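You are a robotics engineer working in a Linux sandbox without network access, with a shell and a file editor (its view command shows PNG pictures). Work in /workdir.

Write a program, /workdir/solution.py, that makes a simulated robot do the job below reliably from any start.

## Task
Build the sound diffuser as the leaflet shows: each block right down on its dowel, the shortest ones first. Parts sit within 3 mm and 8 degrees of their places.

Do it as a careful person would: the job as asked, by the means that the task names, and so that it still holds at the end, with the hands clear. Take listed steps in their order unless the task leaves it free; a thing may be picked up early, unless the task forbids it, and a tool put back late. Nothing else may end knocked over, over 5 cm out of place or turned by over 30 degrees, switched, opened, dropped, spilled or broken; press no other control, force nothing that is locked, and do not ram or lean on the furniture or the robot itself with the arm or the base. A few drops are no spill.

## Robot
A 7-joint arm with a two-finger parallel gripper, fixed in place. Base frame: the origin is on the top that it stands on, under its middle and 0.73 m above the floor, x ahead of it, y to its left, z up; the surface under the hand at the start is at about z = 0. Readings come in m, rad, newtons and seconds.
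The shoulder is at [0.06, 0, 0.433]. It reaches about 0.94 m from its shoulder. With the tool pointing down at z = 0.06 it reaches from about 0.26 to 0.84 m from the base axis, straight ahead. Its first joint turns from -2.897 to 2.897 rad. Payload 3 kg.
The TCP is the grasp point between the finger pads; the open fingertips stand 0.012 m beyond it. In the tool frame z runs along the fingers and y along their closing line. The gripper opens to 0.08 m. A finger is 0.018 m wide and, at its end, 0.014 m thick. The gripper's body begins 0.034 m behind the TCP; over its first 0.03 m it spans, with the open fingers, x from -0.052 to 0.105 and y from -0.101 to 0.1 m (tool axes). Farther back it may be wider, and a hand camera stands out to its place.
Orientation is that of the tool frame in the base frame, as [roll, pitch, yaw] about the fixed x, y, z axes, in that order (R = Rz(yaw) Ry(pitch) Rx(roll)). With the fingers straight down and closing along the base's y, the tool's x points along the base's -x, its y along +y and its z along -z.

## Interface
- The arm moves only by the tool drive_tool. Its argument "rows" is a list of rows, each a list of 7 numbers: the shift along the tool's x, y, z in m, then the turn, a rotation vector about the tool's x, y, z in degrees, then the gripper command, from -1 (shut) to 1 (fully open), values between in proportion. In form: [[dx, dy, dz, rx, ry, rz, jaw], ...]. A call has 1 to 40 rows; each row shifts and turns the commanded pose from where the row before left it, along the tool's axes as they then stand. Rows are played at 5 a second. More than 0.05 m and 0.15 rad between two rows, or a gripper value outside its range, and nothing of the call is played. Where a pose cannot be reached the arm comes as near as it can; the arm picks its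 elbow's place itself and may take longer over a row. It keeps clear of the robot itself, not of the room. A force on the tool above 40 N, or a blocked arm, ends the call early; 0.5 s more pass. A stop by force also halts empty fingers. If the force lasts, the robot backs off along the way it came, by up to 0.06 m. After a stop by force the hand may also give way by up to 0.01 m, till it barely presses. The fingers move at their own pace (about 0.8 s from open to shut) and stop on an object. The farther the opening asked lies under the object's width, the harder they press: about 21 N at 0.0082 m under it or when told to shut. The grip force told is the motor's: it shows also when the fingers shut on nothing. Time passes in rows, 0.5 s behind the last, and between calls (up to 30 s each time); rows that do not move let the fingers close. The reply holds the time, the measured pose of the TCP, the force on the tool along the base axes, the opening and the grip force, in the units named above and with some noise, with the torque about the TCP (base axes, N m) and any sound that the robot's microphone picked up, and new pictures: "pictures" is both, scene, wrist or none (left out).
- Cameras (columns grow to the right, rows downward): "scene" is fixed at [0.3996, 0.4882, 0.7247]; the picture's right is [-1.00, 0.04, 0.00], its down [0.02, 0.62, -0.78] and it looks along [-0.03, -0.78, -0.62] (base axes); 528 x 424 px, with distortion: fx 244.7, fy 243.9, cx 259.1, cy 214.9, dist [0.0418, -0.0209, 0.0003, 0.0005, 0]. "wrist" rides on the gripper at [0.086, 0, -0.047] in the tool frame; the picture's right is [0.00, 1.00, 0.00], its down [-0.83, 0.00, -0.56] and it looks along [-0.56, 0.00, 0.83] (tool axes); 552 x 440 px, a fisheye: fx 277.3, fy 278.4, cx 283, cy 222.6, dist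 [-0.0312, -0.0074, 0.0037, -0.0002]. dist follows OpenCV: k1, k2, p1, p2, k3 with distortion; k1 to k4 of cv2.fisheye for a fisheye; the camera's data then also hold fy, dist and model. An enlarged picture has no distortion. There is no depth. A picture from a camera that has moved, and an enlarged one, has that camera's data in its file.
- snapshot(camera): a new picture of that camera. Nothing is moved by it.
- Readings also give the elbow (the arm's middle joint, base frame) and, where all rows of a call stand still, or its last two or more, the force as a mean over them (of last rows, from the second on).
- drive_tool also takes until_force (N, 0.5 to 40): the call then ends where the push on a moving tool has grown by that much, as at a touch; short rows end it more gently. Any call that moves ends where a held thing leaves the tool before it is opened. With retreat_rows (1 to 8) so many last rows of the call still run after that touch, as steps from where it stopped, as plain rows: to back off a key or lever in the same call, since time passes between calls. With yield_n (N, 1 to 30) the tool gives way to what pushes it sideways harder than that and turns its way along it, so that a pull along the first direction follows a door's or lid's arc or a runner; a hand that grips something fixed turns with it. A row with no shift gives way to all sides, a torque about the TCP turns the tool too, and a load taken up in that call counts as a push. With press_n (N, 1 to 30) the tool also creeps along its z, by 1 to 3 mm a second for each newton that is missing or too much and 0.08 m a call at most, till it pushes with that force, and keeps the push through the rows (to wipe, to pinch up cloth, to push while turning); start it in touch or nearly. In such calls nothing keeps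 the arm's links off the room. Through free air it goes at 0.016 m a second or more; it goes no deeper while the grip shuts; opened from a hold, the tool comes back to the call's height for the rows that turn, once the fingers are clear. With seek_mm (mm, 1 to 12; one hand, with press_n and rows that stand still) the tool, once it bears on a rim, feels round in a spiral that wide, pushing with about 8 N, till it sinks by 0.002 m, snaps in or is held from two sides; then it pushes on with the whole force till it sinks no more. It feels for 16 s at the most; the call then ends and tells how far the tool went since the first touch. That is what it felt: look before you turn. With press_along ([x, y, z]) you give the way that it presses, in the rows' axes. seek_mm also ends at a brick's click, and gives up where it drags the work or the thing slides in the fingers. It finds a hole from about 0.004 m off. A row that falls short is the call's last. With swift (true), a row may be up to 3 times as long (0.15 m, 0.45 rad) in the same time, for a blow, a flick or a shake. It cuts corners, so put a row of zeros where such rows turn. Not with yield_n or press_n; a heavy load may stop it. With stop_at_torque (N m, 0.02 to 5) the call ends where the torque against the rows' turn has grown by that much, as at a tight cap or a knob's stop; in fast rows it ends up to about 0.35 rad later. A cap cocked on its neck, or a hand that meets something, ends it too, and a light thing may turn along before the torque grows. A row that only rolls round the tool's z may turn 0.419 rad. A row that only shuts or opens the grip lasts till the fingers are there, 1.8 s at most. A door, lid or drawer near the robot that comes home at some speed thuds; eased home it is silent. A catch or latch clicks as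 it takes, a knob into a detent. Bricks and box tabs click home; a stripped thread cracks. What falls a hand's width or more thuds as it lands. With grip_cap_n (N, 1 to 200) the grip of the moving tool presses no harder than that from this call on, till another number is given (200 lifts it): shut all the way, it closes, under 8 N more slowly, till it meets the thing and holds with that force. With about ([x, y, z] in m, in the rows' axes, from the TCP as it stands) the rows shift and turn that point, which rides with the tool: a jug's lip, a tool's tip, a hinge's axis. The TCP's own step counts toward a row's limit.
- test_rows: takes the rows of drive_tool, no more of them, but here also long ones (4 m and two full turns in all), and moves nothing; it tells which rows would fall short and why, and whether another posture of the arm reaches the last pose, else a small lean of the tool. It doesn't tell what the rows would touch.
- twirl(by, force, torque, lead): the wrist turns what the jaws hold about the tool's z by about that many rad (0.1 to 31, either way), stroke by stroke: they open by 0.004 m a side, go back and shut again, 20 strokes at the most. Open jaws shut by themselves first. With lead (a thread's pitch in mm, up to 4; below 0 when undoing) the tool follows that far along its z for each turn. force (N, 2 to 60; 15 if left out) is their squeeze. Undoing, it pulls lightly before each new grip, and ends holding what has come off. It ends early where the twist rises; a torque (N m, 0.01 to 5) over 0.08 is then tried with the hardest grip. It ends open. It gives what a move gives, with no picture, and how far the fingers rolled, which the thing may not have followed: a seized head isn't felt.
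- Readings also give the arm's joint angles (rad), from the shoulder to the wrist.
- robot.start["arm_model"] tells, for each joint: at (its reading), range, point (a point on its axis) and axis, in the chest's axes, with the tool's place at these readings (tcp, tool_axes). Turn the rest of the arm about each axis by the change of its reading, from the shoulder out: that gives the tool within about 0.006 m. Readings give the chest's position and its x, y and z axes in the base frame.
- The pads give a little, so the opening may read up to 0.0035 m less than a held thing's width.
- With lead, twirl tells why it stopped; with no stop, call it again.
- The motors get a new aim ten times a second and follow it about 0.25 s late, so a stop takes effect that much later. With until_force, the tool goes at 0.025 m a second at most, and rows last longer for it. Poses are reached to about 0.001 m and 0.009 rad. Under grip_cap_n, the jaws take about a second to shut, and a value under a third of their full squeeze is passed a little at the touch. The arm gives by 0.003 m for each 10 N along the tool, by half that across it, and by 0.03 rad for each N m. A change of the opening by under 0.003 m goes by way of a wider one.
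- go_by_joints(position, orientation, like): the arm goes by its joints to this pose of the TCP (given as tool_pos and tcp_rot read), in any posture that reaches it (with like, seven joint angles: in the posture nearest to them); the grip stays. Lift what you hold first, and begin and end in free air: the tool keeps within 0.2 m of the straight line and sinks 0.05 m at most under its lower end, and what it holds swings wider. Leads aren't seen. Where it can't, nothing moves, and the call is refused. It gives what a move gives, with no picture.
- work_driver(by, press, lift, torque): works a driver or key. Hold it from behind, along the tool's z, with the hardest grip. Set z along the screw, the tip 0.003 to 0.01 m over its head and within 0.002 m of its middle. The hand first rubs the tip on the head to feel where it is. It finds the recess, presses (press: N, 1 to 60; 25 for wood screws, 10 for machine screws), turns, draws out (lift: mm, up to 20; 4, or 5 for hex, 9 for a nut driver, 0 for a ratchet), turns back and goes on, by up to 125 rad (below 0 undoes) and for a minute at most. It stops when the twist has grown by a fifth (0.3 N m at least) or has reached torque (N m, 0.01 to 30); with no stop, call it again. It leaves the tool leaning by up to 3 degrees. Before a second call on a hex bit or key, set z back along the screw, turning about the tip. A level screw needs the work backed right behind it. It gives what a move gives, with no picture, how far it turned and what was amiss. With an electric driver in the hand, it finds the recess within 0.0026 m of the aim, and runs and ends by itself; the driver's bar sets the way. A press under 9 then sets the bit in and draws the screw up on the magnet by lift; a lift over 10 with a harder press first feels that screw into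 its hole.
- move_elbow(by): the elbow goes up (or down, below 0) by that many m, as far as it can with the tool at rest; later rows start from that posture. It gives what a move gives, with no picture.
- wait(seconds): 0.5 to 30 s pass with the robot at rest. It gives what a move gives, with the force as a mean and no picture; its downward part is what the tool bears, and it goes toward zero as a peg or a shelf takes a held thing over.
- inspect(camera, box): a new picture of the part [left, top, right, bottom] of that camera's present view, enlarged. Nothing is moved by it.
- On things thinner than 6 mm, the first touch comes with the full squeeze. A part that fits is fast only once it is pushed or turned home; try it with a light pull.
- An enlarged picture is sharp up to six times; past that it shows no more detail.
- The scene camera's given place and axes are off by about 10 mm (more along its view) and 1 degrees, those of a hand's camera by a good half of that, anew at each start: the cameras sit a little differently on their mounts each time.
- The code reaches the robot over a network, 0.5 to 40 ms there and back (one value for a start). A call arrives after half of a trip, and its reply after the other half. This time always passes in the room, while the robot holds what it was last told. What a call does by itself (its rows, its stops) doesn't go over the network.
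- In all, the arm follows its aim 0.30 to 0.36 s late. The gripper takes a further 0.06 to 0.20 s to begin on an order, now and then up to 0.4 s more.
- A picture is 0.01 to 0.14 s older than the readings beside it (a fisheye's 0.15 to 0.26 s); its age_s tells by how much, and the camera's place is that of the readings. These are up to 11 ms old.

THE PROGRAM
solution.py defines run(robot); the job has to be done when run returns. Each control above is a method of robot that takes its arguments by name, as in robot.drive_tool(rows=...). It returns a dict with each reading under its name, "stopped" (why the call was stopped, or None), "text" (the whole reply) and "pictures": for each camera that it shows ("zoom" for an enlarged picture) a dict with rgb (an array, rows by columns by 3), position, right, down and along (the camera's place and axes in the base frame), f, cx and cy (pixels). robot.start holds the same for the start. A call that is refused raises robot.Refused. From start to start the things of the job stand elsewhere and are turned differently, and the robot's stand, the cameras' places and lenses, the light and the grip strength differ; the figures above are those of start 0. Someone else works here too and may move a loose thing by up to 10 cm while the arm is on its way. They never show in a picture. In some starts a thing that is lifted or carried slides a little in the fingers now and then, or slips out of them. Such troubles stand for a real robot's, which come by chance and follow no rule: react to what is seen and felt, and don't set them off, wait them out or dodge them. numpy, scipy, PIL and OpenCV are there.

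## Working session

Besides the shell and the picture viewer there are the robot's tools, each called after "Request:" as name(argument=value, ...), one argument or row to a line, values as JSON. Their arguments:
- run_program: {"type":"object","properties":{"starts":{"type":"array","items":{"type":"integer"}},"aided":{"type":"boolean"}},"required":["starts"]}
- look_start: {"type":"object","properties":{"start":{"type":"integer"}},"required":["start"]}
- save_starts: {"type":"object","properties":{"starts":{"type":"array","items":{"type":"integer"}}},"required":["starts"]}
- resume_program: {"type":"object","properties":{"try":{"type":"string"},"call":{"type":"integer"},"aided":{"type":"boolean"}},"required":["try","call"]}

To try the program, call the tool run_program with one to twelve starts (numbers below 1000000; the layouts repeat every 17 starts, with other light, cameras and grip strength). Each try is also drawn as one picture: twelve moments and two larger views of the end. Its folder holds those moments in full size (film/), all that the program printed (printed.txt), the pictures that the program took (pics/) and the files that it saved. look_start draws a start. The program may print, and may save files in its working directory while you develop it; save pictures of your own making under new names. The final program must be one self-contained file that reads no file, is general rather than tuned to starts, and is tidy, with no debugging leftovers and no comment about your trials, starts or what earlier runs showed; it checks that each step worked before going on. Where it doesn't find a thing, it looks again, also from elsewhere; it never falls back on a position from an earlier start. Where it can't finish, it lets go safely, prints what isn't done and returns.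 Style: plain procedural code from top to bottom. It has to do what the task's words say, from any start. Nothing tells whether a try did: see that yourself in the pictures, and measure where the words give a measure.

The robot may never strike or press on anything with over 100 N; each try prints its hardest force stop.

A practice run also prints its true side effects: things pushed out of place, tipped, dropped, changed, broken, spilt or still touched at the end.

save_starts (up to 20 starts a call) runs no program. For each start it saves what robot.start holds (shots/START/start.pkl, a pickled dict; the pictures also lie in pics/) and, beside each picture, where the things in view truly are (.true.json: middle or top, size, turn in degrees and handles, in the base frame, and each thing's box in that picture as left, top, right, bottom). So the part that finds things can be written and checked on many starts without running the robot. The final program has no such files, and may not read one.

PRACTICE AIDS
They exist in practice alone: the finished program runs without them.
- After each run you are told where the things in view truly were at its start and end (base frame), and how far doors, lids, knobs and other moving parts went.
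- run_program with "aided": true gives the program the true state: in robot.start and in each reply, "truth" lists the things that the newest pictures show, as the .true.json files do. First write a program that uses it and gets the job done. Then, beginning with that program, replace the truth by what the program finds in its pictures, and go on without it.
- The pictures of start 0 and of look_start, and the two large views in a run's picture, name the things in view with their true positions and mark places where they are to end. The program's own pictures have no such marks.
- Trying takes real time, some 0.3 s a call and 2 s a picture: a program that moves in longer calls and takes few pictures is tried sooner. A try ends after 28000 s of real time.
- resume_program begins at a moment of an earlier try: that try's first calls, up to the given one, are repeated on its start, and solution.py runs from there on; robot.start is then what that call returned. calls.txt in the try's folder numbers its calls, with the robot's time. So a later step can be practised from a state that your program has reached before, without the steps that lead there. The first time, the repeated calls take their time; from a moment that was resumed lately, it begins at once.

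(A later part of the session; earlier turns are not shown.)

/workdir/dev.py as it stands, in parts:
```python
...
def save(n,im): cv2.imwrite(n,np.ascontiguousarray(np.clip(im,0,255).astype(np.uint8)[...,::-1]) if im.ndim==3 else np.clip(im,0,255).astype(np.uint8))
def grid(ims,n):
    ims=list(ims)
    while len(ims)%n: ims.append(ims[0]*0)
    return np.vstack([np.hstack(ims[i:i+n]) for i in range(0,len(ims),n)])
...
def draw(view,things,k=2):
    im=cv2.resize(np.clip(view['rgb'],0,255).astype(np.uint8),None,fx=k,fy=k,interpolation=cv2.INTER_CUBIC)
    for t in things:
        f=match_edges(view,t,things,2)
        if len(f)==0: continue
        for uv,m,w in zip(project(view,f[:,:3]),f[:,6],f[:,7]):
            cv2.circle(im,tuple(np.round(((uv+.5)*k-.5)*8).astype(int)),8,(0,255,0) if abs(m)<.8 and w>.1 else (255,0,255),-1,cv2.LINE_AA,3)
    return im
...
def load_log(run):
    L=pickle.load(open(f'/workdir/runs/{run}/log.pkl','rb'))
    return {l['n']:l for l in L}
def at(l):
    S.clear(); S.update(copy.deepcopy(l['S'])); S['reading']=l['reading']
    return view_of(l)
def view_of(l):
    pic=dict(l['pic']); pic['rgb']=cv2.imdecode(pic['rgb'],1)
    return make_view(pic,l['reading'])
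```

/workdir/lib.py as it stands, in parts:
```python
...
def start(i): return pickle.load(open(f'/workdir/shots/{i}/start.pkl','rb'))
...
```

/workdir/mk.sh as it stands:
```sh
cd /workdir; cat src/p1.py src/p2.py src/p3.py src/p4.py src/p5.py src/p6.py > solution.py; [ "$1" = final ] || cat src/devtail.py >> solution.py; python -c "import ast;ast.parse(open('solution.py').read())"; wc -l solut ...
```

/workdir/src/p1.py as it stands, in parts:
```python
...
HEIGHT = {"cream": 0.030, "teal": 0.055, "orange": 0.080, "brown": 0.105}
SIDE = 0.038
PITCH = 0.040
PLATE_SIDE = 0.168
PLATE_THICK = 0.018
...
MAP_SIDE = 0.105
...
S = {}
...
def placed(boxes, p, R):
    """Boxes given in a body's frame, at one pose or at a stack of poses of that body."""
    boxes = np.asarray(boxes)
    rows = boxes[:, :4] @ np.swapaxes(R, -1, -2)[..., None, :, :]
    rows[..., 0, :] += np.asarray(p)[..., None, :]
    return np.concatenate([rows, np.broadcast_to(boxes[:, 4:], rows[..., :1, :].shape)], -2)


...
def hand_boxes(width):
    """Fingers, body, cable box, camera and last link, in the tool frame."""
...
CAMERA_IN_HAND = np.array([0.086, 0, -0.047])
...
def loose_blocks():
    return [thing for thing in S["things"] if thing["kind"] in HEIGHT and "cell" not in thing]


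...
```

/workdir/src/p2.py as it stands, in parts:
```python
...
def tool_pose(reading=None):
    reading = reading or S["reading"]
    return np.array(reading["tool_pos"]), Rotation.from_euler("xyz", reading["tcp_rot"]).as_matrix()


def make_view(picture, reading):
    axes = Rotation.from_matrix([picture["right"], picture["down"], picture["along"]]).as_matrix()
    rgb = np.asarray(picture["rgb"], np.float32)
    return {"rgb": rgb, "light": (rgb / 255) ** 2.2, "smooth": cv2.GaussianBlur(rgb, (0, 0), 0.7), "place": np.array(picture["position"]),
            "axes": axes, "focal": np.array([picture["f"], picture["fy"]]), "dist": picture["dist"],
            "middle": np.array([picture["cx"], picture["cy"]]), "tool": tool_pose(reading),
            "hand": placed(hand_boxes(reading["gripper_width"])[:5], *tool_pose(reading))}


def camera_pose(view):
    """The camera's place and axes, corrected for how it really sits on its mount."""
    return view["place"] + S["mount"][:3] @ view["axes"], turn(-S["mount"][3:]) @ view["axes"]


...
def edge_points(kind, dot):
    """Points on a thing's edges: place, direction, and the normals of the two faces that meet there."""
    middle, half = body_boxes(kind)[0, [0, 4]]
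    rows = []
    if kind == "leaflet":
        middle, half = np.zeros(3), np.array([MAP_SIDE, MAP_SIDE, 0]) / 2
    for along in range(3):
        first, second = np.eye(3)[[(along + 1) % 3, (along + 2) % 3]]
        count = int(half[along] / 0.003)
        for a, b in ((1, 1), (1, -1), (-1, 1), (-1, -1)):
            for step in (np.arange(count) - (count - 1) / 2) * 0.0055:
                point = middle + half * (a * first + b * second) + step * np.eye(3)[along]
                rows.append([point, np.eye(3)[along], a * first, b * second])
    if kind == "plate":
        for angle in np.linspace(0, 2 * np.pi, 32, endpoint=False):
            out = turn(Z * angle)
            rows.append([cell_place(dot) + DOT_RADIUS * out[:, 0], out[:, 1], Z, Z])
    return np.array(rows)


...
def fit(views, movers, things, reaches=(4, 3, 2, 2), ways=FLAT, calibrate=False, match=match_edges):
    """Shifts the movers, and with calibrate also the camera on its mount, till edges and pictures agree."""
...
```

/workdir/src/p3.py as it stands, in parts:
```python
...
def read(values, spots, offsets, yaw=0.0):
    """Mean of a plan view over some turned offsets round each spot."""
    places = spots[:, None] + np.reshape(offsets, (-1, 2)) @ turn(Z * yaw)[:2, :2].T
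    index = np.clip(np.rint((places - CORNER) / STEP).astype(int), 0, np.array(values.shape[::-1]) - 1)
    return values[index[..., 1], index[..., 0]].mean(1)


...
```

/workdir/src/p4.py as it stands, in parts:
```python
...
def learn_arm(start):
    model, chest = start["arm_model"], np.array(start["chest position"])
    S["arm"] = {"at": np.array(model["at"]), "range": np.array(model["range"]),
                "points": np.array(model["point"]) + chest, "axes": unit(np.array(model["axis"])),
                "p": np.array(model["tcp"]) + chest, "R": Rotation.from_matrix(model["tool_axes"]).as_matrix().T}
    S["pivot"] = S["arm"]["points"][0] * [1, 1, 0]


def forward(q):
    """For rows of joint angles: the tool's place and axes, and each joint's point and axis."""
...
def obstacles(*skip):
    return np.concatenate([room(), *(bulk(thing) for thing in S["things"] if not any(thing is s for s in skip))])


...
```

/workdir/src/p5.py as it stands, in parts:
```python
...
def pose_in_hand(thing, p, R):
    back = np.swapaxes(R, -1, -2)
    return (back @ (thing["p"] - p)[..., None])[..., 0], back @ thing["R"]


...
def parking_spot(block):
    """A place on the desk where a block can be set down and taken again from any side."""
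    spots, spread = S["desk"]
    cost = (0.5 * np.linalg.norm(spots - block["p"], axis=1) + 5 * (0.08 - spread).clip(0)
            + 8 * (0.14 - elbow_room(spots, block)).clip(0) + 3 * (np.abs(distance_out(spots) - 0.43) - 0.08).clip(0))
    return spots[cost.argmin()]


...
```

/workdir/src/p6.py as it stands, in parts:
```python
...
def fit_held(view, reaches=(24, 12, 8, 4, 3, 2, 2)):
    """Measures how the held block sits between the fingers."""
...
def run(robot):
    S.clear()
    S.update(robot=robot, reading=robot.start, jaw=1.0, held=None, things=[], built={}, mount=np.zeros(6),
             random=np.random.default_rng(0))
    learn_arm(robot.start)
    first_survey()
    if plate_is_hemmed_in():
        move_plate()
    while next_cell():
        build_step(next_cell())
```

View /workdir/v/a.png

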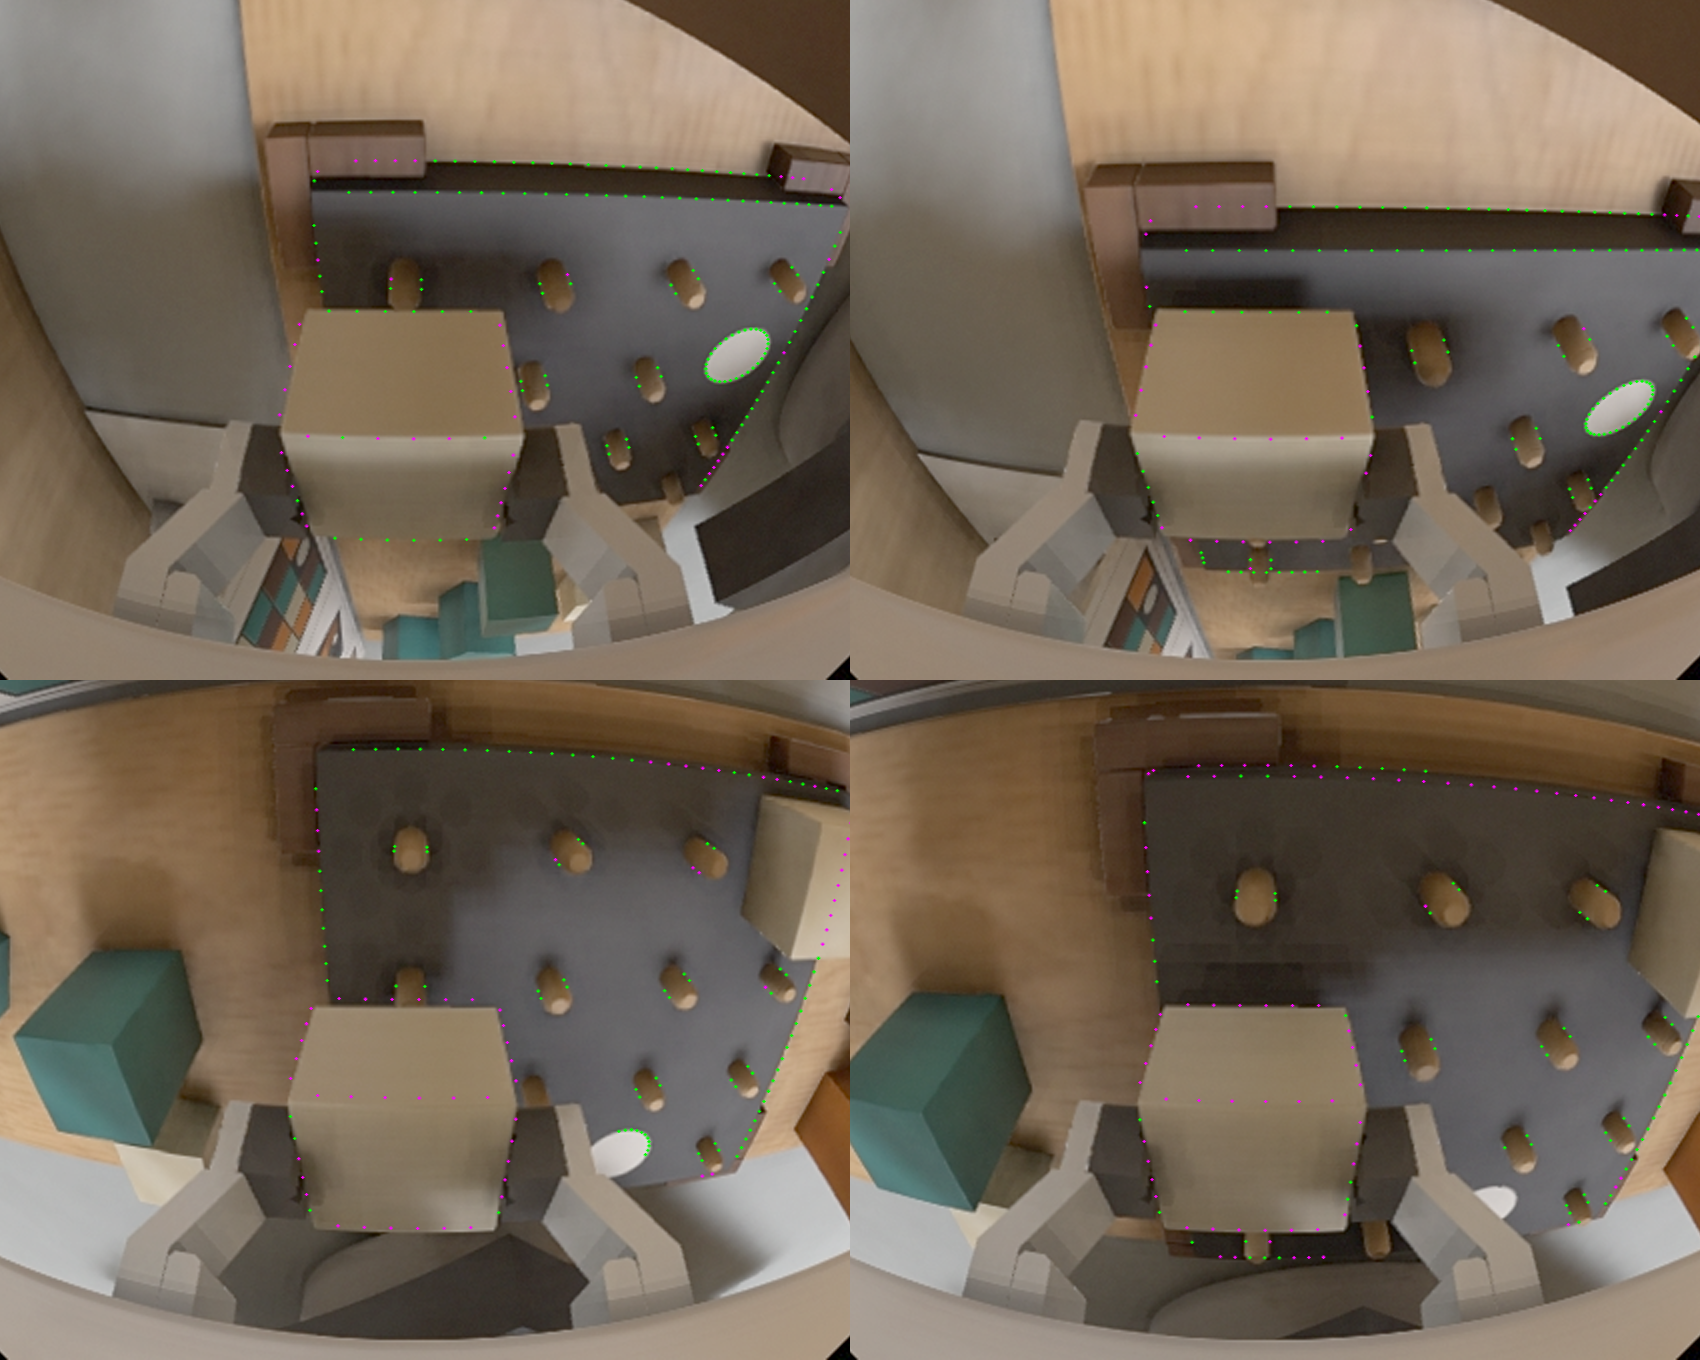

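```bash
cd /workdir && cat > t18.py <<'E'
PARTS=['p1','p2','p3','p4','p5','p6']
exec(open('dev.py').read())
L=load_log('012_start8'); print(list(L))
ims=[]
for n in (46,53,82,88):
    v=at(L[n]); b=S['held']; print(n,b['in hand'][0]*1000,np.degrees(Rotation.from_matrix(b['in hand'][1]).as_euler('xyz')))
    if n in(46,82):
        fit([v], [b], S["things"], (12, 8, 4, 3, 2)); print(' flat',pose_in_hand(b,*tool_pose())[0]*1000,b['agrees'],b['p']*1000)
        b['in hand']=pose_in_hand(b,*tool_pose())
    v2=dict(v); v2['rgb']=255*(v['rgb']/255)**0.6; im=draw(v2,[b],4)[900:1650,700:1550]; ims.append(im)
    fit_held(v); print(' free',b['in hand'][0]*1000,np.degrees(Rotation.from_matrix(b['in hand'][1]).as_euler('xyz')),b['agrees'],b['p']*1000)
    print([ (t['centre'],t['yaw'],t['tilt']) for t in L[n]['truth'] if 'cream' in t['name'] and np.linalg.norm(np.array(t['centre'])-b['p'])<.02])
save('v/a.png',grid(ims[:4],2))
E
python t18.py
```

```text
[4, 7, 10, 13, 16, 19, 22, 25, 28, 31, 34, 37, 41, 46, 53, 59, 77, 82, 88, 93, 110]
46 [-0.13 -0.02 14.4 ] [180.     0.09 -90.34]
 flat [ 0.13  0.49 14.4 ] 0.6923076923076923 [320.85  75.63  24.  ]
 free [ 0.13  0.49 14.4 ] [180.     0.09 -90.04] 0.348649939142102 [320.85  75.63  24.  ]
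[([0.323, 0.075, 0.024], -133.0, 0)]
53 [ 0.13  0.49 14.4 ] [180.     0.09 -90.04]
 free [ 0.34  1.46 14.33] [-179.53   -0.13  -90.33] 0.9115903543570073 [ 157.63 -268.12   81.77]
[([0.158, -0.27, 0.082], 135.0, 0)]
82 [-3.01 -0.17 15.61] [169.97  -0.01  89.73]
 flat [-3.25  0.33 15.57] 0.6112464223935707 [271.87  25.07  24.  ]
 free [-4.37  0.14 16.13] [169.33  -0.3   90.31] 0.9115430410245187 [272.43  24.2   23.25]
[([0.272, 0.024, 0.024], -136.0, 0)]
88 [-3.25  0.33 15.57] [169.97   0.06  90.13]
 free [-5.76  0.21 15.77] [169.33   0.14  89.99] 0.8476633472153097 [ 213.03 -152.61   81.67]
[([0.215, -0.154, 0.082], 45.0, 0)]
```

View /workdir/v/a.png

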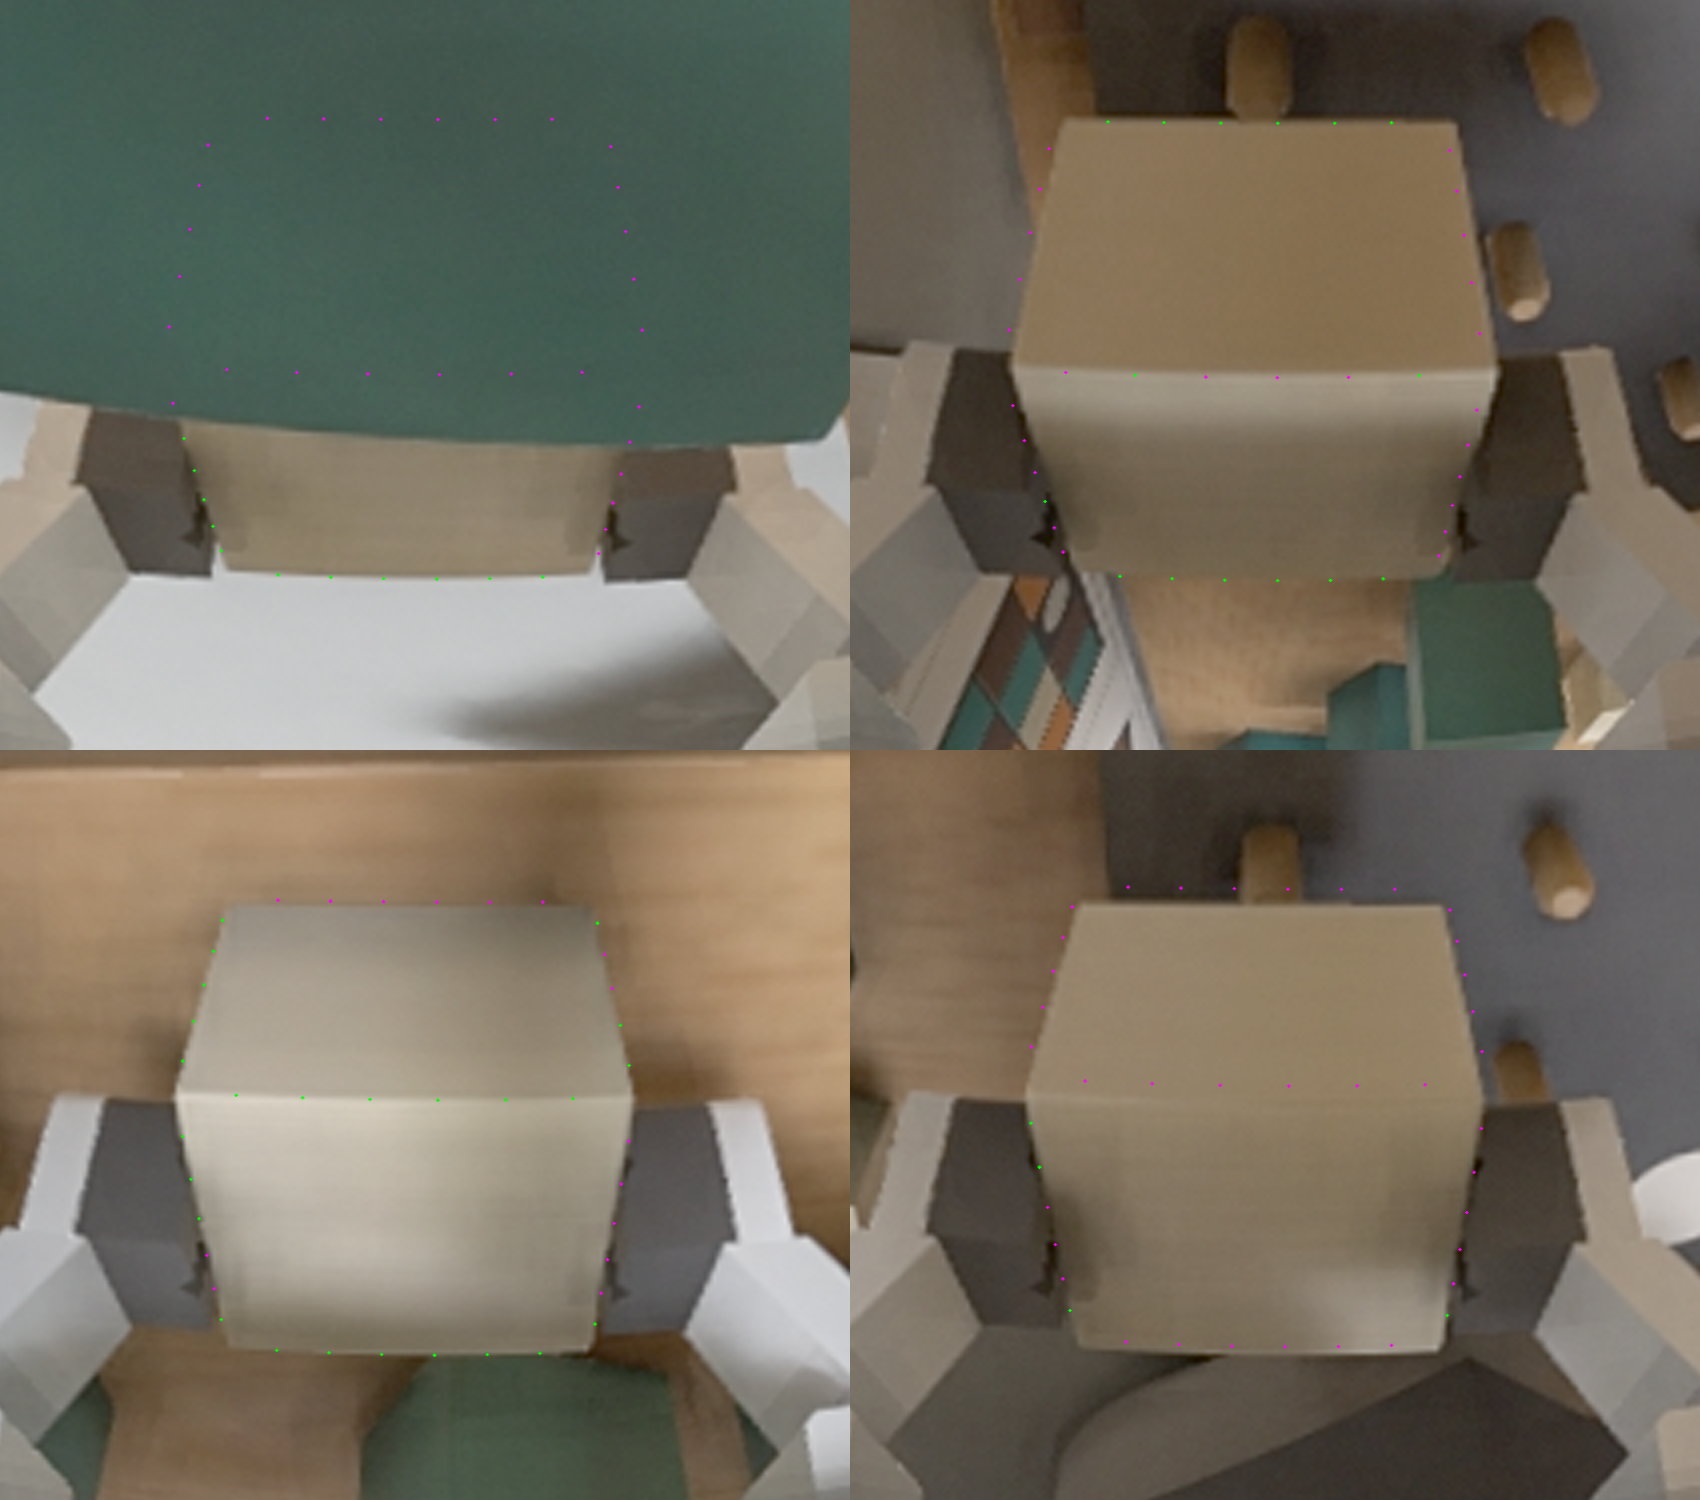

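```bash
cd /workdir && cat > t19.py <<'E'
PARTS=['p1','p2','p3','p4','p5','p6']
exec(open('dev.py').read())
L=load_log(sys.argv[1]); at(L[max(L)])
A=[];b=[];
for n,l in L.items():
    v=view_of(l); p,R=v['tool']
    fp,fR,_,_=forward(np.array([l['reading']['joint angles']]))
    print(n,'cam in tool',(v['place']-p)@R*1000,'base',(v['place']-p-R@CAMERA_IN_HAND)*1000,'rot',np.degrees(Rotation.from_matrix(R.T@v['axes'].T).as_euler('xyz')),'fk',(fp[0]-p)*1000,l['reading']['chest position'],l['pic'].get('age_s'))
    A.append(np.hstack([R,np.eye(3)]));b.append(v['place']-p)
A=np.vstack(A);b=np.concatenate(b);x=np.linalg.lstsq(A,b,rcond=None)[0];print(x*1000,np.std(A@x-b)*1000)
print(l['pic']['position'],l['pic']['right'],l['reading']['tool_pos'])
E
python t19.py 012_start8
```

```text
4 cam in tool [ 86.08   0.49 -48.14] base [-0.12  0.57  1.1 ] rot [-34.26   0.12  90.01] fk [0.73 0.19 0.5 ] [0.0002, 0.0001, 0.433] 0.18
7 cam in tool [ 86.38   0.44 -48.34] base [-0.01  0.44  1.4 ] rot [-34.17   0.07  90.02] fk [ 0.08  0.27 -0.01] [0.0002, 0.0001, 0.433] 0.188
10 cam in tool [ 86.89   0.65 -48.27] base [-0.28  0.71  1.5 ] rot [-34.16  -0.    90.05] fk [0.17 0.33 0.19] [0.0002, 0.0001, 0.433] 0.189
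13 cam in tool [ 86.72   0.26 -48.04] base [-0.11  0.4   1.22] rot [-34.17   0.01  90.05] fk [ 0.22  0.11 -0.1 ] [0.0002, 0.0001, 0.433] 0.186
16 cam in tool [ 86.83  -0.1  -48.11] base [-0.28  0.3   1.33] rot [-34.17   0.04  90.03] fk [ 0.62 -0.07  0.24] [0.0002, 0.0001, 0.433] 0.184
19 cam in tool [ 86.61  -0.4  -48.11] base [-0.42  0.16  1.25] rot [-34.13  -0.05  90.08] fk [ 0.04  0.04 -0.07] [0.0002, 0.0001, 0.433] 0.165
22 cam in tool [ 86.31  -0.59 -48.61] base [-0.64  0.01  1.63] rot [-34.15   0.    90.06] fk [ 0.14 -0.15  0.07] [0.0002, 0.0001, 0.433] 0.186
25 cam in tool [ 85.41   0.4  -48.65] base [-0.32  0.77  1.59] rot [-34.19   0.1   90.06] fk [ 0.51 -0.67  0.5 ] [0.0002, 0.0001, 0.433] 0.178
28 cam in tool [ 85.69   0.65 -48.12] base [-0.17  0.62  1.17] rot [-34.26   0.11  90.09] fk [ 0.51 -0.68  0.59] [0.0002, 0.0001, 0.433] 0.17
31 cam in tool [ 85.55  -0.83 -48.42] base [-1.02  0.13  1.36] rot [-34.19  -0.02  90.09] fk [ 0.29 -0.18 -0.15] [0.0002, 0.0001, 0.433] 0.174
34 cam in tool [ 85.19   0.71 -48.12] base [-0.7   0.71  1.19] rot [-34.31   0.03  90.04] fk [ 0.11 -0.09  0.19] [0.0002, 0.0001, 0.433] 0.173
37 cam in tool [ 84.8   -0.1  -48.49] base [-0.85  1.04  1.37] rot [-34.25   0.02  90.06] fk [-0.15 -0.47 -0.39] [0.0002, 0.0001, 0.433] 0.187
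41 cam in tool [ 84.94  -0.05 -48.33] base [-0.76  0.75  1.33] rot [-34.29  -0.04  90.09] fk [ 0.67 -0.16  0.34] [0.0002, 0.0001, 0.433] 0.185
46 cam in tool [ 85.16  -0.17 -48.4 ] base [-0.5  0.7  1.4] rot [-34.27   0.04  90.08] fk [ 0.19 -0.56 -0.21] [0.0002, 0.0001, 0.433] 0.187
53 cam in tool [ 85.63   0.75 -48.5 ] base [-0.27  0.79  1.5 ] rot [-34.23   0.1   90.1 ] fk [ 0.73 -0.02  0.2 ] [0.0002, 0.0001, 0.433] 0.175
59 cam in tool [ 85.62   0.47 -48.2 ] base [-0.06  0.61  1.2 ] rot [-34.19   0.02  90.05] fk [ 0.54  0.11 -0.4 ] [0.0002, 0.0001, 0.433] 0.171
77 cam in tool [ 86.63   0.04 -48.43] base [-0.24  0.3   1.52] rot [-34.15   0.07  90.11] fk [0.87 0.31 0.18] [0.0002, 0.0001, 0.433] 0.164
82 cam in tool [ 86.73  -0.27 -48.14] base [-0.55  0.19  1.24] rot [-34.24   0.1   90.08] fk [0.37 0.16 0.08] [0.0002, 0.0001, 0.433] 0.186
88 cam in tool [ 85.25  -0.22 -48.37] base [-0.53  0.84  1.22] rot [-34.29  -0.01  90.09] fk [ 0.02 -0.13 -0.03] [0.0002, 0.0001, 0.433] 0.159
93 cam in tool [ 84.95   0.23 -48.86] base [-1.14  0.8   1.63] rot [-34.26   0.03  90.15] fk [ 0.24 -0.3   0.31] [0.0002, 0.0001, 0.433] 0.156
110 cam in tool [ 85.31  -0.11 -48.56] base [-0.61  0.77  1.4 ] rot [-34.26   0.06  90.06] fk [-0.04 -0.15  0.13] [0.0002, 0.0001, 0.433] 0.161
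[ 85.69  -0.04 -47.25  -0.5    0.5    1.18] 0.15145710218920305
[ 0.27 -0.21  0.14] [-0.71 -0.71  0.  ] [0.2171, -0.1583, 0.0758]
```

```bash
cd /workdir && python - <<'E'
s=open('src/p2.py').read()
a=s.index('def make_view'); b=s.index('def camera_pose')
s=s[:a]+'''def learn_camera(start):
    """Where the camera is said to sit in the tool frame."""
    picture, (p, R) = start["pictures"]["wrist"], tool_pose(start)
    axes = Rotation.from_matrix([picture["right"], picture["down"], picture["along"]]).as_matrix()
    S["camera"] = (np.array(picture["position"]) - p) @ R, axes @ R


def make_view(picture, reading):
    rgb, (p, R) = np.asarray(picture["rgb"], np.float32), tool_pose(reading)
    return {"rgb": rgb, "light": (rgb / 255) ** 2.2, "smooth": cv2.GaussianBlur(rgb, (0, 0), 0.7),
            "place": p + R @ S["camera"][0], "axes": S["camera"][1] @ R.T, "dist": picture["dist"],
            "focal": np.array([picture["f"], picture["fy"]]), "middle": np.array([picture["cx"], picture["cy"]]),
            "hand": placed(hand_boxes(reading["gripper_width"])[:5], p, R)}


'''+s[b:]
s=s.replace('''    if kind == "leaflet":
        middle, half = np.zeros(3), np.array([MAP_SIDE, MAP_SIDE, 0]) / 2
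''','''    if kind == "leaflet":
        middle, half = np.zeros(3), np.array([MAP_SIDE, MAP_SIDE, 0]) / 2
    if kind in HEIGHT:
        half = half - BEVEL
''')
open('src/p2.py','w').write(s)
s=open('src/p1.py').read()
s=s.replace('SIDE = 0.038\nPITCH','SIDE = 0.038\nBEVEL = 0.00025\nPITCH')
open('src/p1.py','w').write(s)
s=open('src/p6.py').read()
s=s.replace('    learn_arm(robot.start)\n','    learn_arm(robot.start)\n    learn_camera(robot.start)\n')
open('src/p6.py','w').write(s)
E
grep -n '"tool"' src/*.py; sh mk.sh
```

```text
1496 solution.py
```

Request:
run_program(
  starts=[8],
  aided=true,
)

```text
start 8: the program ran to its end; ended at 191 s after 99 calls; force stops 0; side effects: none; picture: runs/013_start8/film.png
truly, at the start (base frame, m): cream diffuser block middle [0.322, 0.075, 0.024], turned -132.0 degrees; cream diffuser block middle [0.272, 0.024, 0.024], turned -136.0 degrees; cream diffuser block middle [0.221, -0.027, 0.024], turned -138.0 degrees; teal diffuser block middle [0.371, 0.027, 0.037], turned -139.0 degrees; teal diffuser block middle [0.339, -0.024, 0.037], turned 21.0 degrees; teal diffuser block middle [0.269, -0.075, 0.037], turned -133.0 degrees; teal diffuser block middle [0.429, 0.003, 0.037], turned 113.0 degrees; orange diffuser block middle [-0.049, -0.297, 0.049], turned -132.0 degrees; orange diffuser block middle [0.001, -0.246, 0.049], turned -140.0 degrees; orange diffuser block middle [-0.052, -0.396, 0.049], turned -137.0 degrees; brown diffuser block middle [-0.001, -0.345, 0.062], turned -134.0 degrees; brown diffuser block middle [0.05, -0.294, 0.062], turned -137.0 degrees; brown diffuser block middle [-0.004, -0.444, 0.062], turned -137.0 degrees; brown diffuser block middle [0.047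, -0.393, 0.062], turned -137.0 degrees; diffuser leaflet middle [0.46, -0.118, 0.148], turned -135.0 degrees; sliding door middle [0.325, -0.368, 0.311], slid to 0.97 (shut 0.0, open 0.97)
truly, at the end (base frame, m): cream diffuser block middle [0.329, 0.386, 0.033], turned -135.0 degrees; cream diffuser block middle [0.302, 0.081, 0.024], turned -110.0 degrees; cream diffuser block middle [0.221, -0.027, 0.024], turned -138.0 degrees; teal diffuser block middle [0.371, 0.027, 0.037], turned -139.0 degrees; teal diffuser block middle [0.339, -0.024, 0.037], turned 21.0 degrees; teal diffuser block middle [0.269, -0.075, 0.037], turned -133.0 degrees; teal diffuser block middle [0.429, 0.003, 0.037], turned 113.0 degrees; diffuser back plate middle [0.329, 0.301, 0.017], turned 45.0 degrees; diffuser leaflet middle [0.46, -0.118, 0.148], turned -135.0 degrees; diffuser jig board middle [0.159, -0.185, 0.011], turned -135.0 degrees
truly, parts that move: sliding door slides from 0 (shut) to 970 (open) mm: 970 at the start, 970 to 970 on the way, 970 at the end
blocks; mount [ 1.88 -1.78 -4.18] [-0.35  0.14 -0.37] min agrees 0.50
  plate [ 158.79 -184.76] -135.02 agrees 0.70 of 192 err [-0.2  0.2  1. ] yaw -0.0 tilt 0/0.0
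  before grip err [-0.2  0.2  1. ] yaw -0.0 tilt 0/0.0 agrees 0.70
#49 t=99 SET DOWN [0.33, 0.3, 0.018]
  route 5
  #56 drive_tool z=0.0342 w=0.0640 F=[-0.1, -0.4, -3.5]: stopped in row 12: touch 
  let go #56 t=113 bottom -0.1
  plate [329.67 300.79] 45.05 agrees 0.83 of 799 err [ 0.7 -0.2  1. ] yaw 0.1 tilt 0/0.0
#70 t=136 mount [ 0.78 -1.71 -4.3 ] [-0.4   0.31 -0.23]
#70 t=136 PICK cream [0.322, 0.075, 0.024] head -42 lean 0 w 38/58 rise 0.05 cost 2.6 [ 0.3  0.4  0.   3.   0.  -0.3 -2.1]
  before grip err [0.4 0.4 0. ] yaw -0.4 tilt 0/0.0 agrees 0.78
  in hand [-2.53 -0.67 13.98] w 0.0373
#80 t=155 SEAT (0, 3)
  held [-0.59 -0.53 13.25] agrees 0.92 err [-0.1 -0.1  0.9] yaw -0.4 tilt 0/0.7
  plate [329.53 300.81] 45.04 agrees 0.94 of 138 err [ 0.5 -0.2  1. ] yaw 0.0 tilt 0/0.0
  #86 drive_tool z=0.0471 w=0.0373 F=[-0.2, -1.3, 0.3]: stopped in row 13: touch 
  let go #86 t=166 bottom 18.8
#88 t=170 PICK cream [0.271, 0.024, 0.024] head 134 lean 10 w 38/58 rise 0.05 cost 4.0 [ 0.5  0.4 -0.1  2.9  1.8  0.2 -0.6]
  before grip err [-0.7 -0.3  0. ] yaw -0.1 tilt 0/0.0 agrees 0.79
  in hand [-2.75 -0.5  15.66] w 0.0374
#98 t=187 SEAT (1, 0)
  #99 go_by_joints z=0.0854 w=0.0000 F=[-1.2, -0.3, 0.2]: the held thing left the tool; the commanded pose is now the measured one 
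  #99 posture off by 0.41 [0.88 0.41 0.03 2.71 0.06 0.19 0.06] [ 0.81  0.41 -0.01  2.76  0.47  0.15 -0.09]
))
    ~~~~~~~~~~^^^^^^^^^^^^^
  File "solution.py", line 1424, in build_step
    seat(cell)
    ~~~~^^^^^^
  File "solution.py", line 1474, in f
    r=g(*a,**k)
  File "solution.py", line 1374, in seat
    quarter = landings[travel([q for _, _, q in landings])][0]
                       ~~~~~~^^^^^^^^^^^^^^^^^^^^^^^^^^^^^
  File "solution.py", line 1126, in travel
    swing(q)
    ~~~~~^^^
  File "solution.py", line 1115, in swing
    if act("go_by_joints", position=p[0].tolist(), orientation=Rotation.from_matrix(R[0]).as_euler("xyz").tolist(),
       ~~~^^^^^^^^^^^^^^^^^^^^^^^^^^^^^^^^^^^^^^^^^^^^^^^^^^^^^^^^^^^^^^^^^^^^^^^^^^^^^^^^^^^^^^^^^^^^^^^^^^^^^^^^^
           like=q.tolist()):
           ^^^^^^^^^^^^^^^^
  File "solution.py", line 1079, in act
    raise Trouble(f"the {held['kind']} part slipped out of the fingers")
<run_path>.Trouble: the cream part slipped out of the fingers













END #99 t=191 built 1 cpu 37
```

```bash
cd /workdir && cat >> dev.py <<'E'
def topmap(extra=(),k=700):
    im=np.full((int(1.5*k),int(1.3*k),3),255,np.uint8)
    f=lambda p:np.int32((np.stack([p[...,0]+0.45,0.75-p[...,1]],-1))*k)
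    for s,w in zip(*S['desk']): cv2.circle(im,tuple(f(s)),3,(int(255-w*1500),220,int(255-w*1500)),-1)
    C=np.stack(np.meshgrid(*[[-1,1]]*3),-1).reshape(-1,3)
    for b in [*obstacles(),*extra]:
        if b[4].max()<1: cv2.polylines(im,[cv2.convexHull(f(b[0]+(C*b[4])@b[1:4]))],True,(0,0,0),1)
    return im,f
E
cat > t20.py <<'E'
PARTS=['p1','p2','p3','p4','p5','p6']
exec(open('dev.py').read())
L=load_log('013_start8'); print(list(L)); at(L[max(L)])
im,f=topmap()
b=loose_blocks()[0]
cv2.circle(im,tuple(f(parking_spot(S['held']))),8,(255,0,0),2)
save('v/a.png',im)
E
python t20.py; sed -n 38,72p runs/013_start8/calls.txt | tr '\n' ';'
```

```text
[4, 7, 10, 13, 16, 19, 22, 25, 28, 31, 34, 37, 43, 61, 64, 67, 70, 74, 79, 83, 92, 97]
38 70.2 s drive_tool;39 72.7 s go_by_joints;40 74.8 s go_by_joints;41 76.5 s go_by_joints;42 77.5 s wait;43 77.6 s snapshot;44 80.7 s drive_tool;45 83.6 s drive_tool;46 85.9 s drive_tool;47 87.8 s drive_tool;48 93.7 s drive_tool;49 99.2 s drive_tool;50 102.0 s go_by_joints;51 103.4 s go_by_joints;52 105.5 s go_by_joints;53 106.8 s go_by_joints;54 108.7 s go_by_joints;55 110.4 s drive_tool;56 113.4 s drive_tool;57 115.1 s drive_tool;58 117.0 s drive_tool;59 118.7 s go_by_joints;60 119.8 s wait;61 119.8 s snapshot;62 126.6 s go_by_joints;63 127.7 s wait;64 127.7 s snapshot;65 130.6 s go_by_joints;66 131.6 s wait;67 131.7 s snapshot;68 135.1 s go_by_joints;69 136.1 s wait;70 136.2 s snapshot;71 141.9 s drive_tool;72 143.9 s go_by_joints;
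```

View /workdir/v/a.png

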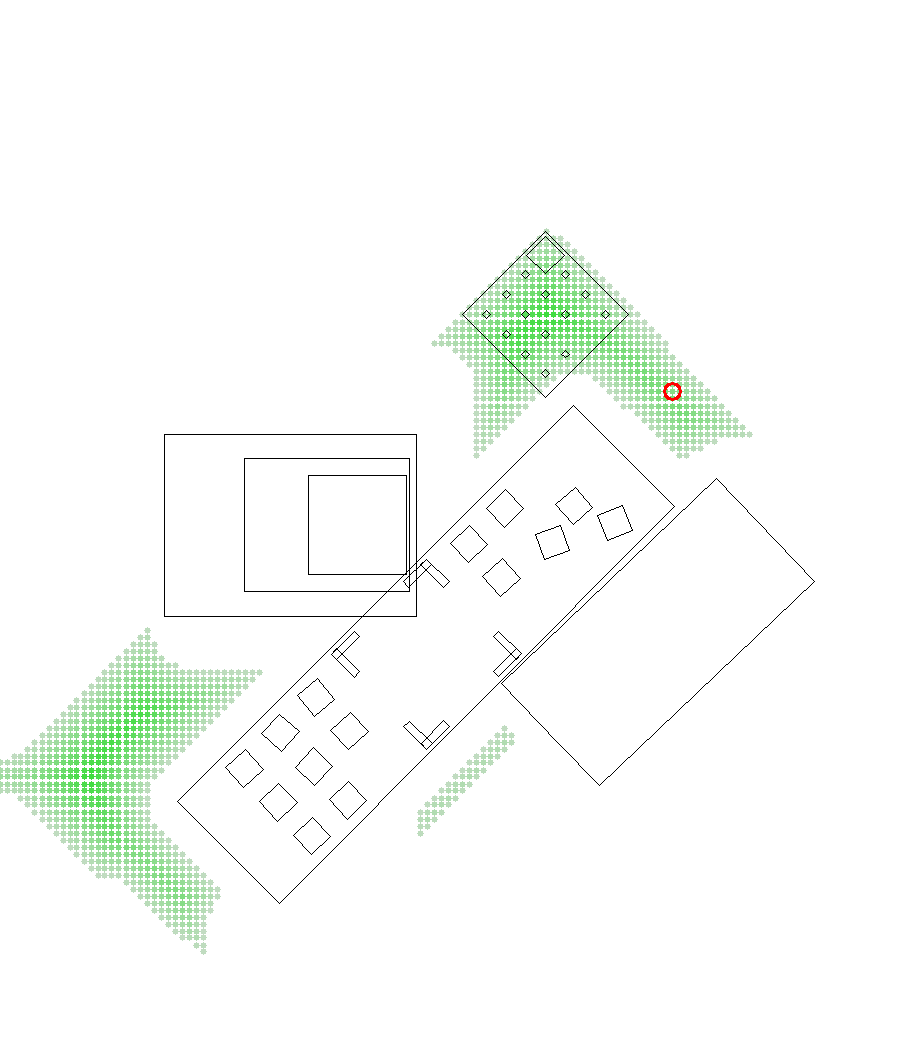

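View /workdir/runs/013_start8/film.png

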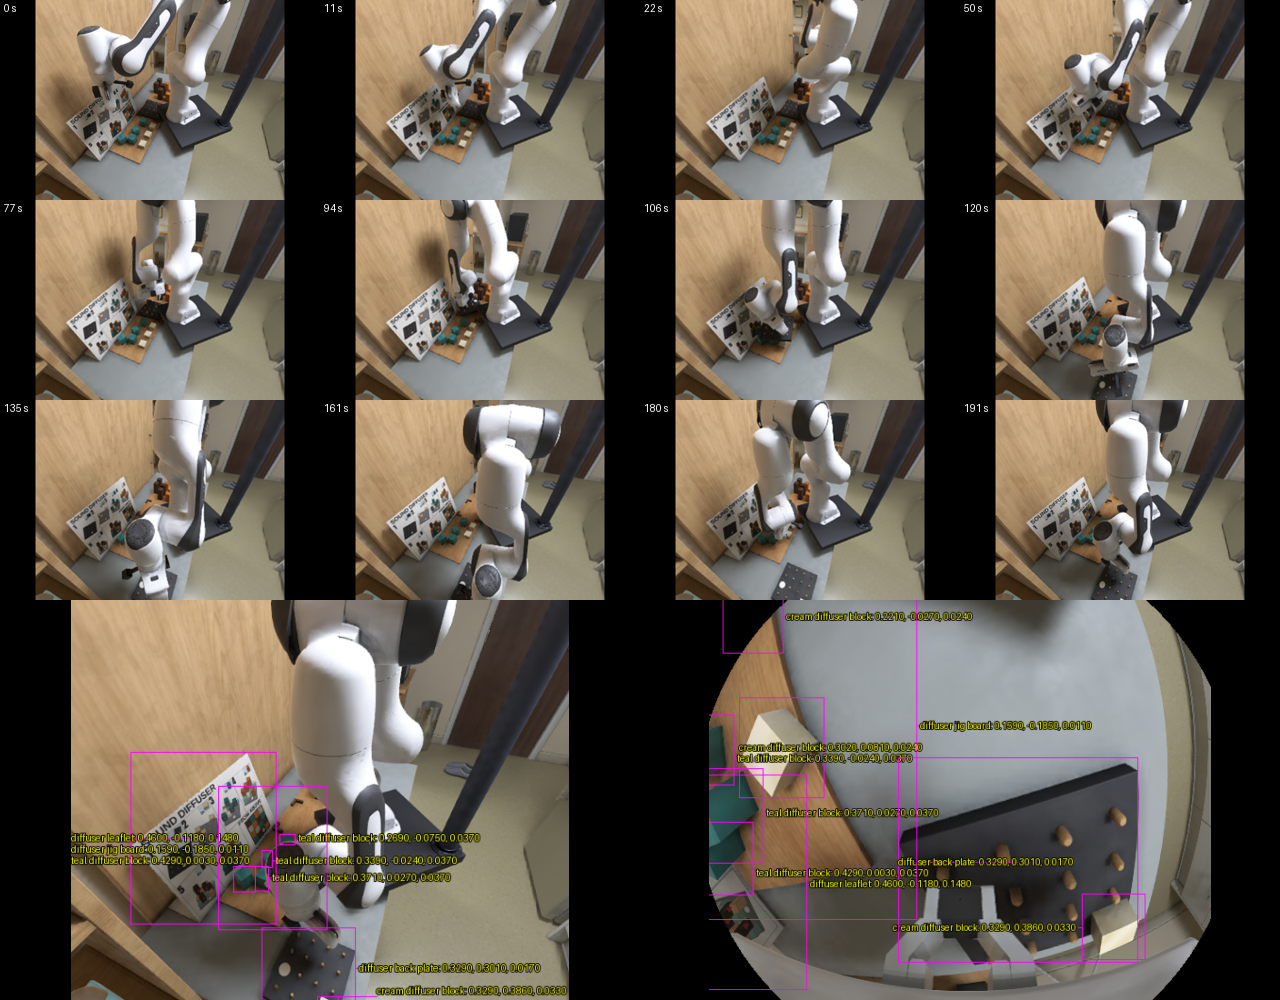

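```bash
cd /workdir && for r in 003 004 005 006 007 008 009; do echo == $r; wc -l runs/${r}_start0/printed.txt; done; tail -25 runs/004_start0/solution.py | cut -c1-200; cut -c1-200 runs/004_start0/printed.txt | tail -20; ls runs/002_start2/pics runs/003_start0/pics | head -60
```

```text
== 003
122 runs/003_start0/printed.txt
== 004
26 runs/004_start0/printed.txt
== 005
35 runs/005_start0/printed.txt
== 006
56 runs/006_start0/printed.txt
== 007
49 runs/007_start0/printed.txt
== 008
73 runs/008_start0/printed.txt
== 009
93 runs/009_start0/printed.txt
    return rows
def show(tag=''):
    r=S['r']; print(tag,'t',r['t'],'pos',r['tool_pos'],'rot',r['tcp_rot'],'F',r['force'],'w',r['gripper_width'],'q',r['joint angles'],'STOP' if r['stopped'] else '',r['stopped'] or '')
def move(robot,p,R,jaw=1,step=0.035,**k):
    p0,R0=pose(); rows=rows_to(p0,R0,p,R,jaw,step)+[[0,0,0,0,0,0,jaw]]*2
    S['r']=robot.drive_tool(rows=rows,**k); p1,R1=pose()
    show('move err %s %.2f'%(np.round((p1-p)*1000,1),np.degrees(Rot.from_matrix(R1.T@R).magnitude())))
    return S['r']
def run(robot):
    S['r']=robot.start
    r=move(robot,(0.2,-0.27,0.3),down(225))
    r=move(robot,(0.25,-0.15,0.3),down(225),pictures='both')
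    for t in r['truth']['things'] if isinstance(r['truth'],dict) else r['truth']:
        if 'block' not in t['name']: print(t)
    r=move(robot,(0.2,-0.23,0.2),down(225),pictures='both')
    for t in r['truth']['things'] if isinstance(r['truth'],dict) else r['truth']:
        if 'block' not in t['name']: print(t)
    C=np.array([0.159,-0.185,0])
    p0,R0=pose()
    for (i,j,z) in [(3,1,0.116),(3,0,0.066),(2,1,0.041),(1.5,1.5,0.034),(0,3,0.041)]:
        P=C+N*(1.5-i)*0.04+U*(1.5-j)*0.04+Z*z
        for a in ((225,315,45) if i!=1.5 else (270,180,0)):
            R=down(a); Q=P*[1,1,0]+Z*0.2
            rows=rows_to(p0,R0,Q,R,0,step=1,turn=4)+rows_to(Q,R,P,R,0,step=0.03)
            print(i,j,a,robot.test_rows(rows=rows)['text'])
move err [47.2 71.1 93.1] 0.38 t 6.4 pos [0.2472, -0.1589, 0.2931] rot [3.136, 0.003, -2.358] F [0.1, 0.7, 0.0] w 0.08 q [-1.702, -1.723, 1.278, 3.032, 1.293, 1.761, -2.377]  
{'name': 'sliding door', 'centre': [0.324, -0.368, 0.311], 'handles': [[-0.032, -0.647, 0.295]], 'moves': 'slides', 'axis': [0.71, 0.71, 0.0], 'now': 0.97, 'shut_open': [0.0, 0.97]}
{'name': 'diffuser leaflet', 'centre': [0.452, -0.129, 0.148], 'size': [0.42, 0.115, 0.296], 'yaw': -135.0, 'tilt': 0, 'foot_top_z': [0.0, 0.296]}
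{'name': 'diffuser back plate', 'centre': [0.159, -0.185, 0.026], 'size': [0.168, 0.168, 0.033], 'yaw': -135.0, 'tilt': 0, 'foot_top_z': [0.009, 0.042]}
{'name': 'diffuser jig board', 'centre': [0.159, -0.185, 0.011], 'size': [0.8, 0.205, 0.021], 'yaw': -135.0, 'tilt': 0, 'foot_top_z': [0.0, 0.021]}
3 1 225 would fall short: row 1, 2, 3, 4 (row 1: joint 2, 4 at its end (1 is at the shoulder); short by 0.151 m and 0.0 rad; no clear posture reaches the last pose from here)
3 1 315 would fall short: row 1, 2, 3, 4 (row 1: joint 2, 4 at its end (1 is at the shoulder); short by 0.151 m and 1.553 rad; no clear posture reaches the last pose from here; it does with the tool t
3 1 45 would fall short: row 1, 2, 3, 4 (row 1: joint 2, 4 at its end (1 is at the shoulder); short by 0.151 m and 3.089 rad; no clear posture reaches the last pose from here)
3 0 225 would fall short: row 1, 2, 3, 4, 5, 6 (row 1: joint 2, 4 at its end (1 is at the shoulder); short by 0.14 m and 0.0 rad; no clear posture reaches the last pose from here)
3 0 315 would fall short: row 1, 2, 3, 4, 5, 6 (row 1: joint 2, 4 at its end (1 is at the shoulder); short by 0.14 m and 1.553 rad; no clear posture reaches the last pose from here)
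3 0 45 would fall short: row 1, 2, 3, 4, 5, 6 (row 1: joint 2, 4 at its end (1 is at the shoulder); short by 0.14 m and 3.089 rad; no clear posture reaches the last pose from here)
2 1 225 would fall short: row 1, 2, 3, 4, 5, 6, 7 (row 1: joint 2, 4 at its end (1 is at the shoulder); short by 0.126 m and 0.0 rad; no clear posture reaches the last pose from here)
2 1 315 would fall short: row 1, 2, 3, 4, 5, 6, 7 (row 1: joint 2, 4 at its end (1 is at the shoulder); short by 0.126 m and 1.518 rad; no clear posture reaches the last pose from here; it does with t
2 1 45 would fall short: row 1, 2, 3, 4, 5, 6, 7 (row 1: joint 2, 4 at its end (1 is at the shoulder); short by 0.126 m and 3.037 rad; no clear posture reaches the last pose from here)
1.5 1.5 270 would fall short: row 1, 2, 3, 4, 5, 6, 7 (row 1: joint 2, 4 at its end (1 is at the shoulder); short by 0.129 m and 0.785 rad; another posture of the arm reaches the last pose)
1.5 1.5 180 would fall short: row 1, 2, 3, 4, 5, 6, 7 (row 1: joint 2, 4 at its end (1 is at the shoulder); short by 0.129 m and 0.768 rad; no clear posture reaches the last pose from here; it does wi
1.5 1.5 0 would fall short: row 1, 2, 3, 4, 5, 6, 7 (row 1: joint 2, 4 at its end (1 is at the shoulder); short by 0.127 m and 2.269 rad; no clear posture reaches the last pose from here; it does with
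0 3 225 every row is in reach
0 3 315 would fall short: row 1, 2, 3, 4, 5, 6, 7 (row 1: joint 2, 4 at its end (1 is at the shoulder); short by 0.144 m and 1.344 rad; another posture of the arm reaches the last pose)
0 3 45 would fall short: row 1 (row 1: joint 2, 4 at its end (1 is at the shoulder); short by 0.142 m and 2.653 rad; another posture of the arm reaches the last pose)
runs/002_start2/pics:
000_scene.json
000_scene.png
000_wrist.json
000_wrist.png

runs/003_start0/pics:
000_scene.json
000_scene.png
000_wrist.json
000_wrist.png
002_wrist.json
002_wrist.png
005_wrist.json
005_wrist.png
007_zoom.json
007_zoom.png
009_wrist.json
009_wrist.png
012_wrist.json
012_wrist.png
014_wrist.json
014_wrist.png
017_wrist.json
017_wrist.png
020_wrist.json
020_wrist.png
023_wrist.json
023_wrist.png
025_zoom.json
025_zoom.png
```

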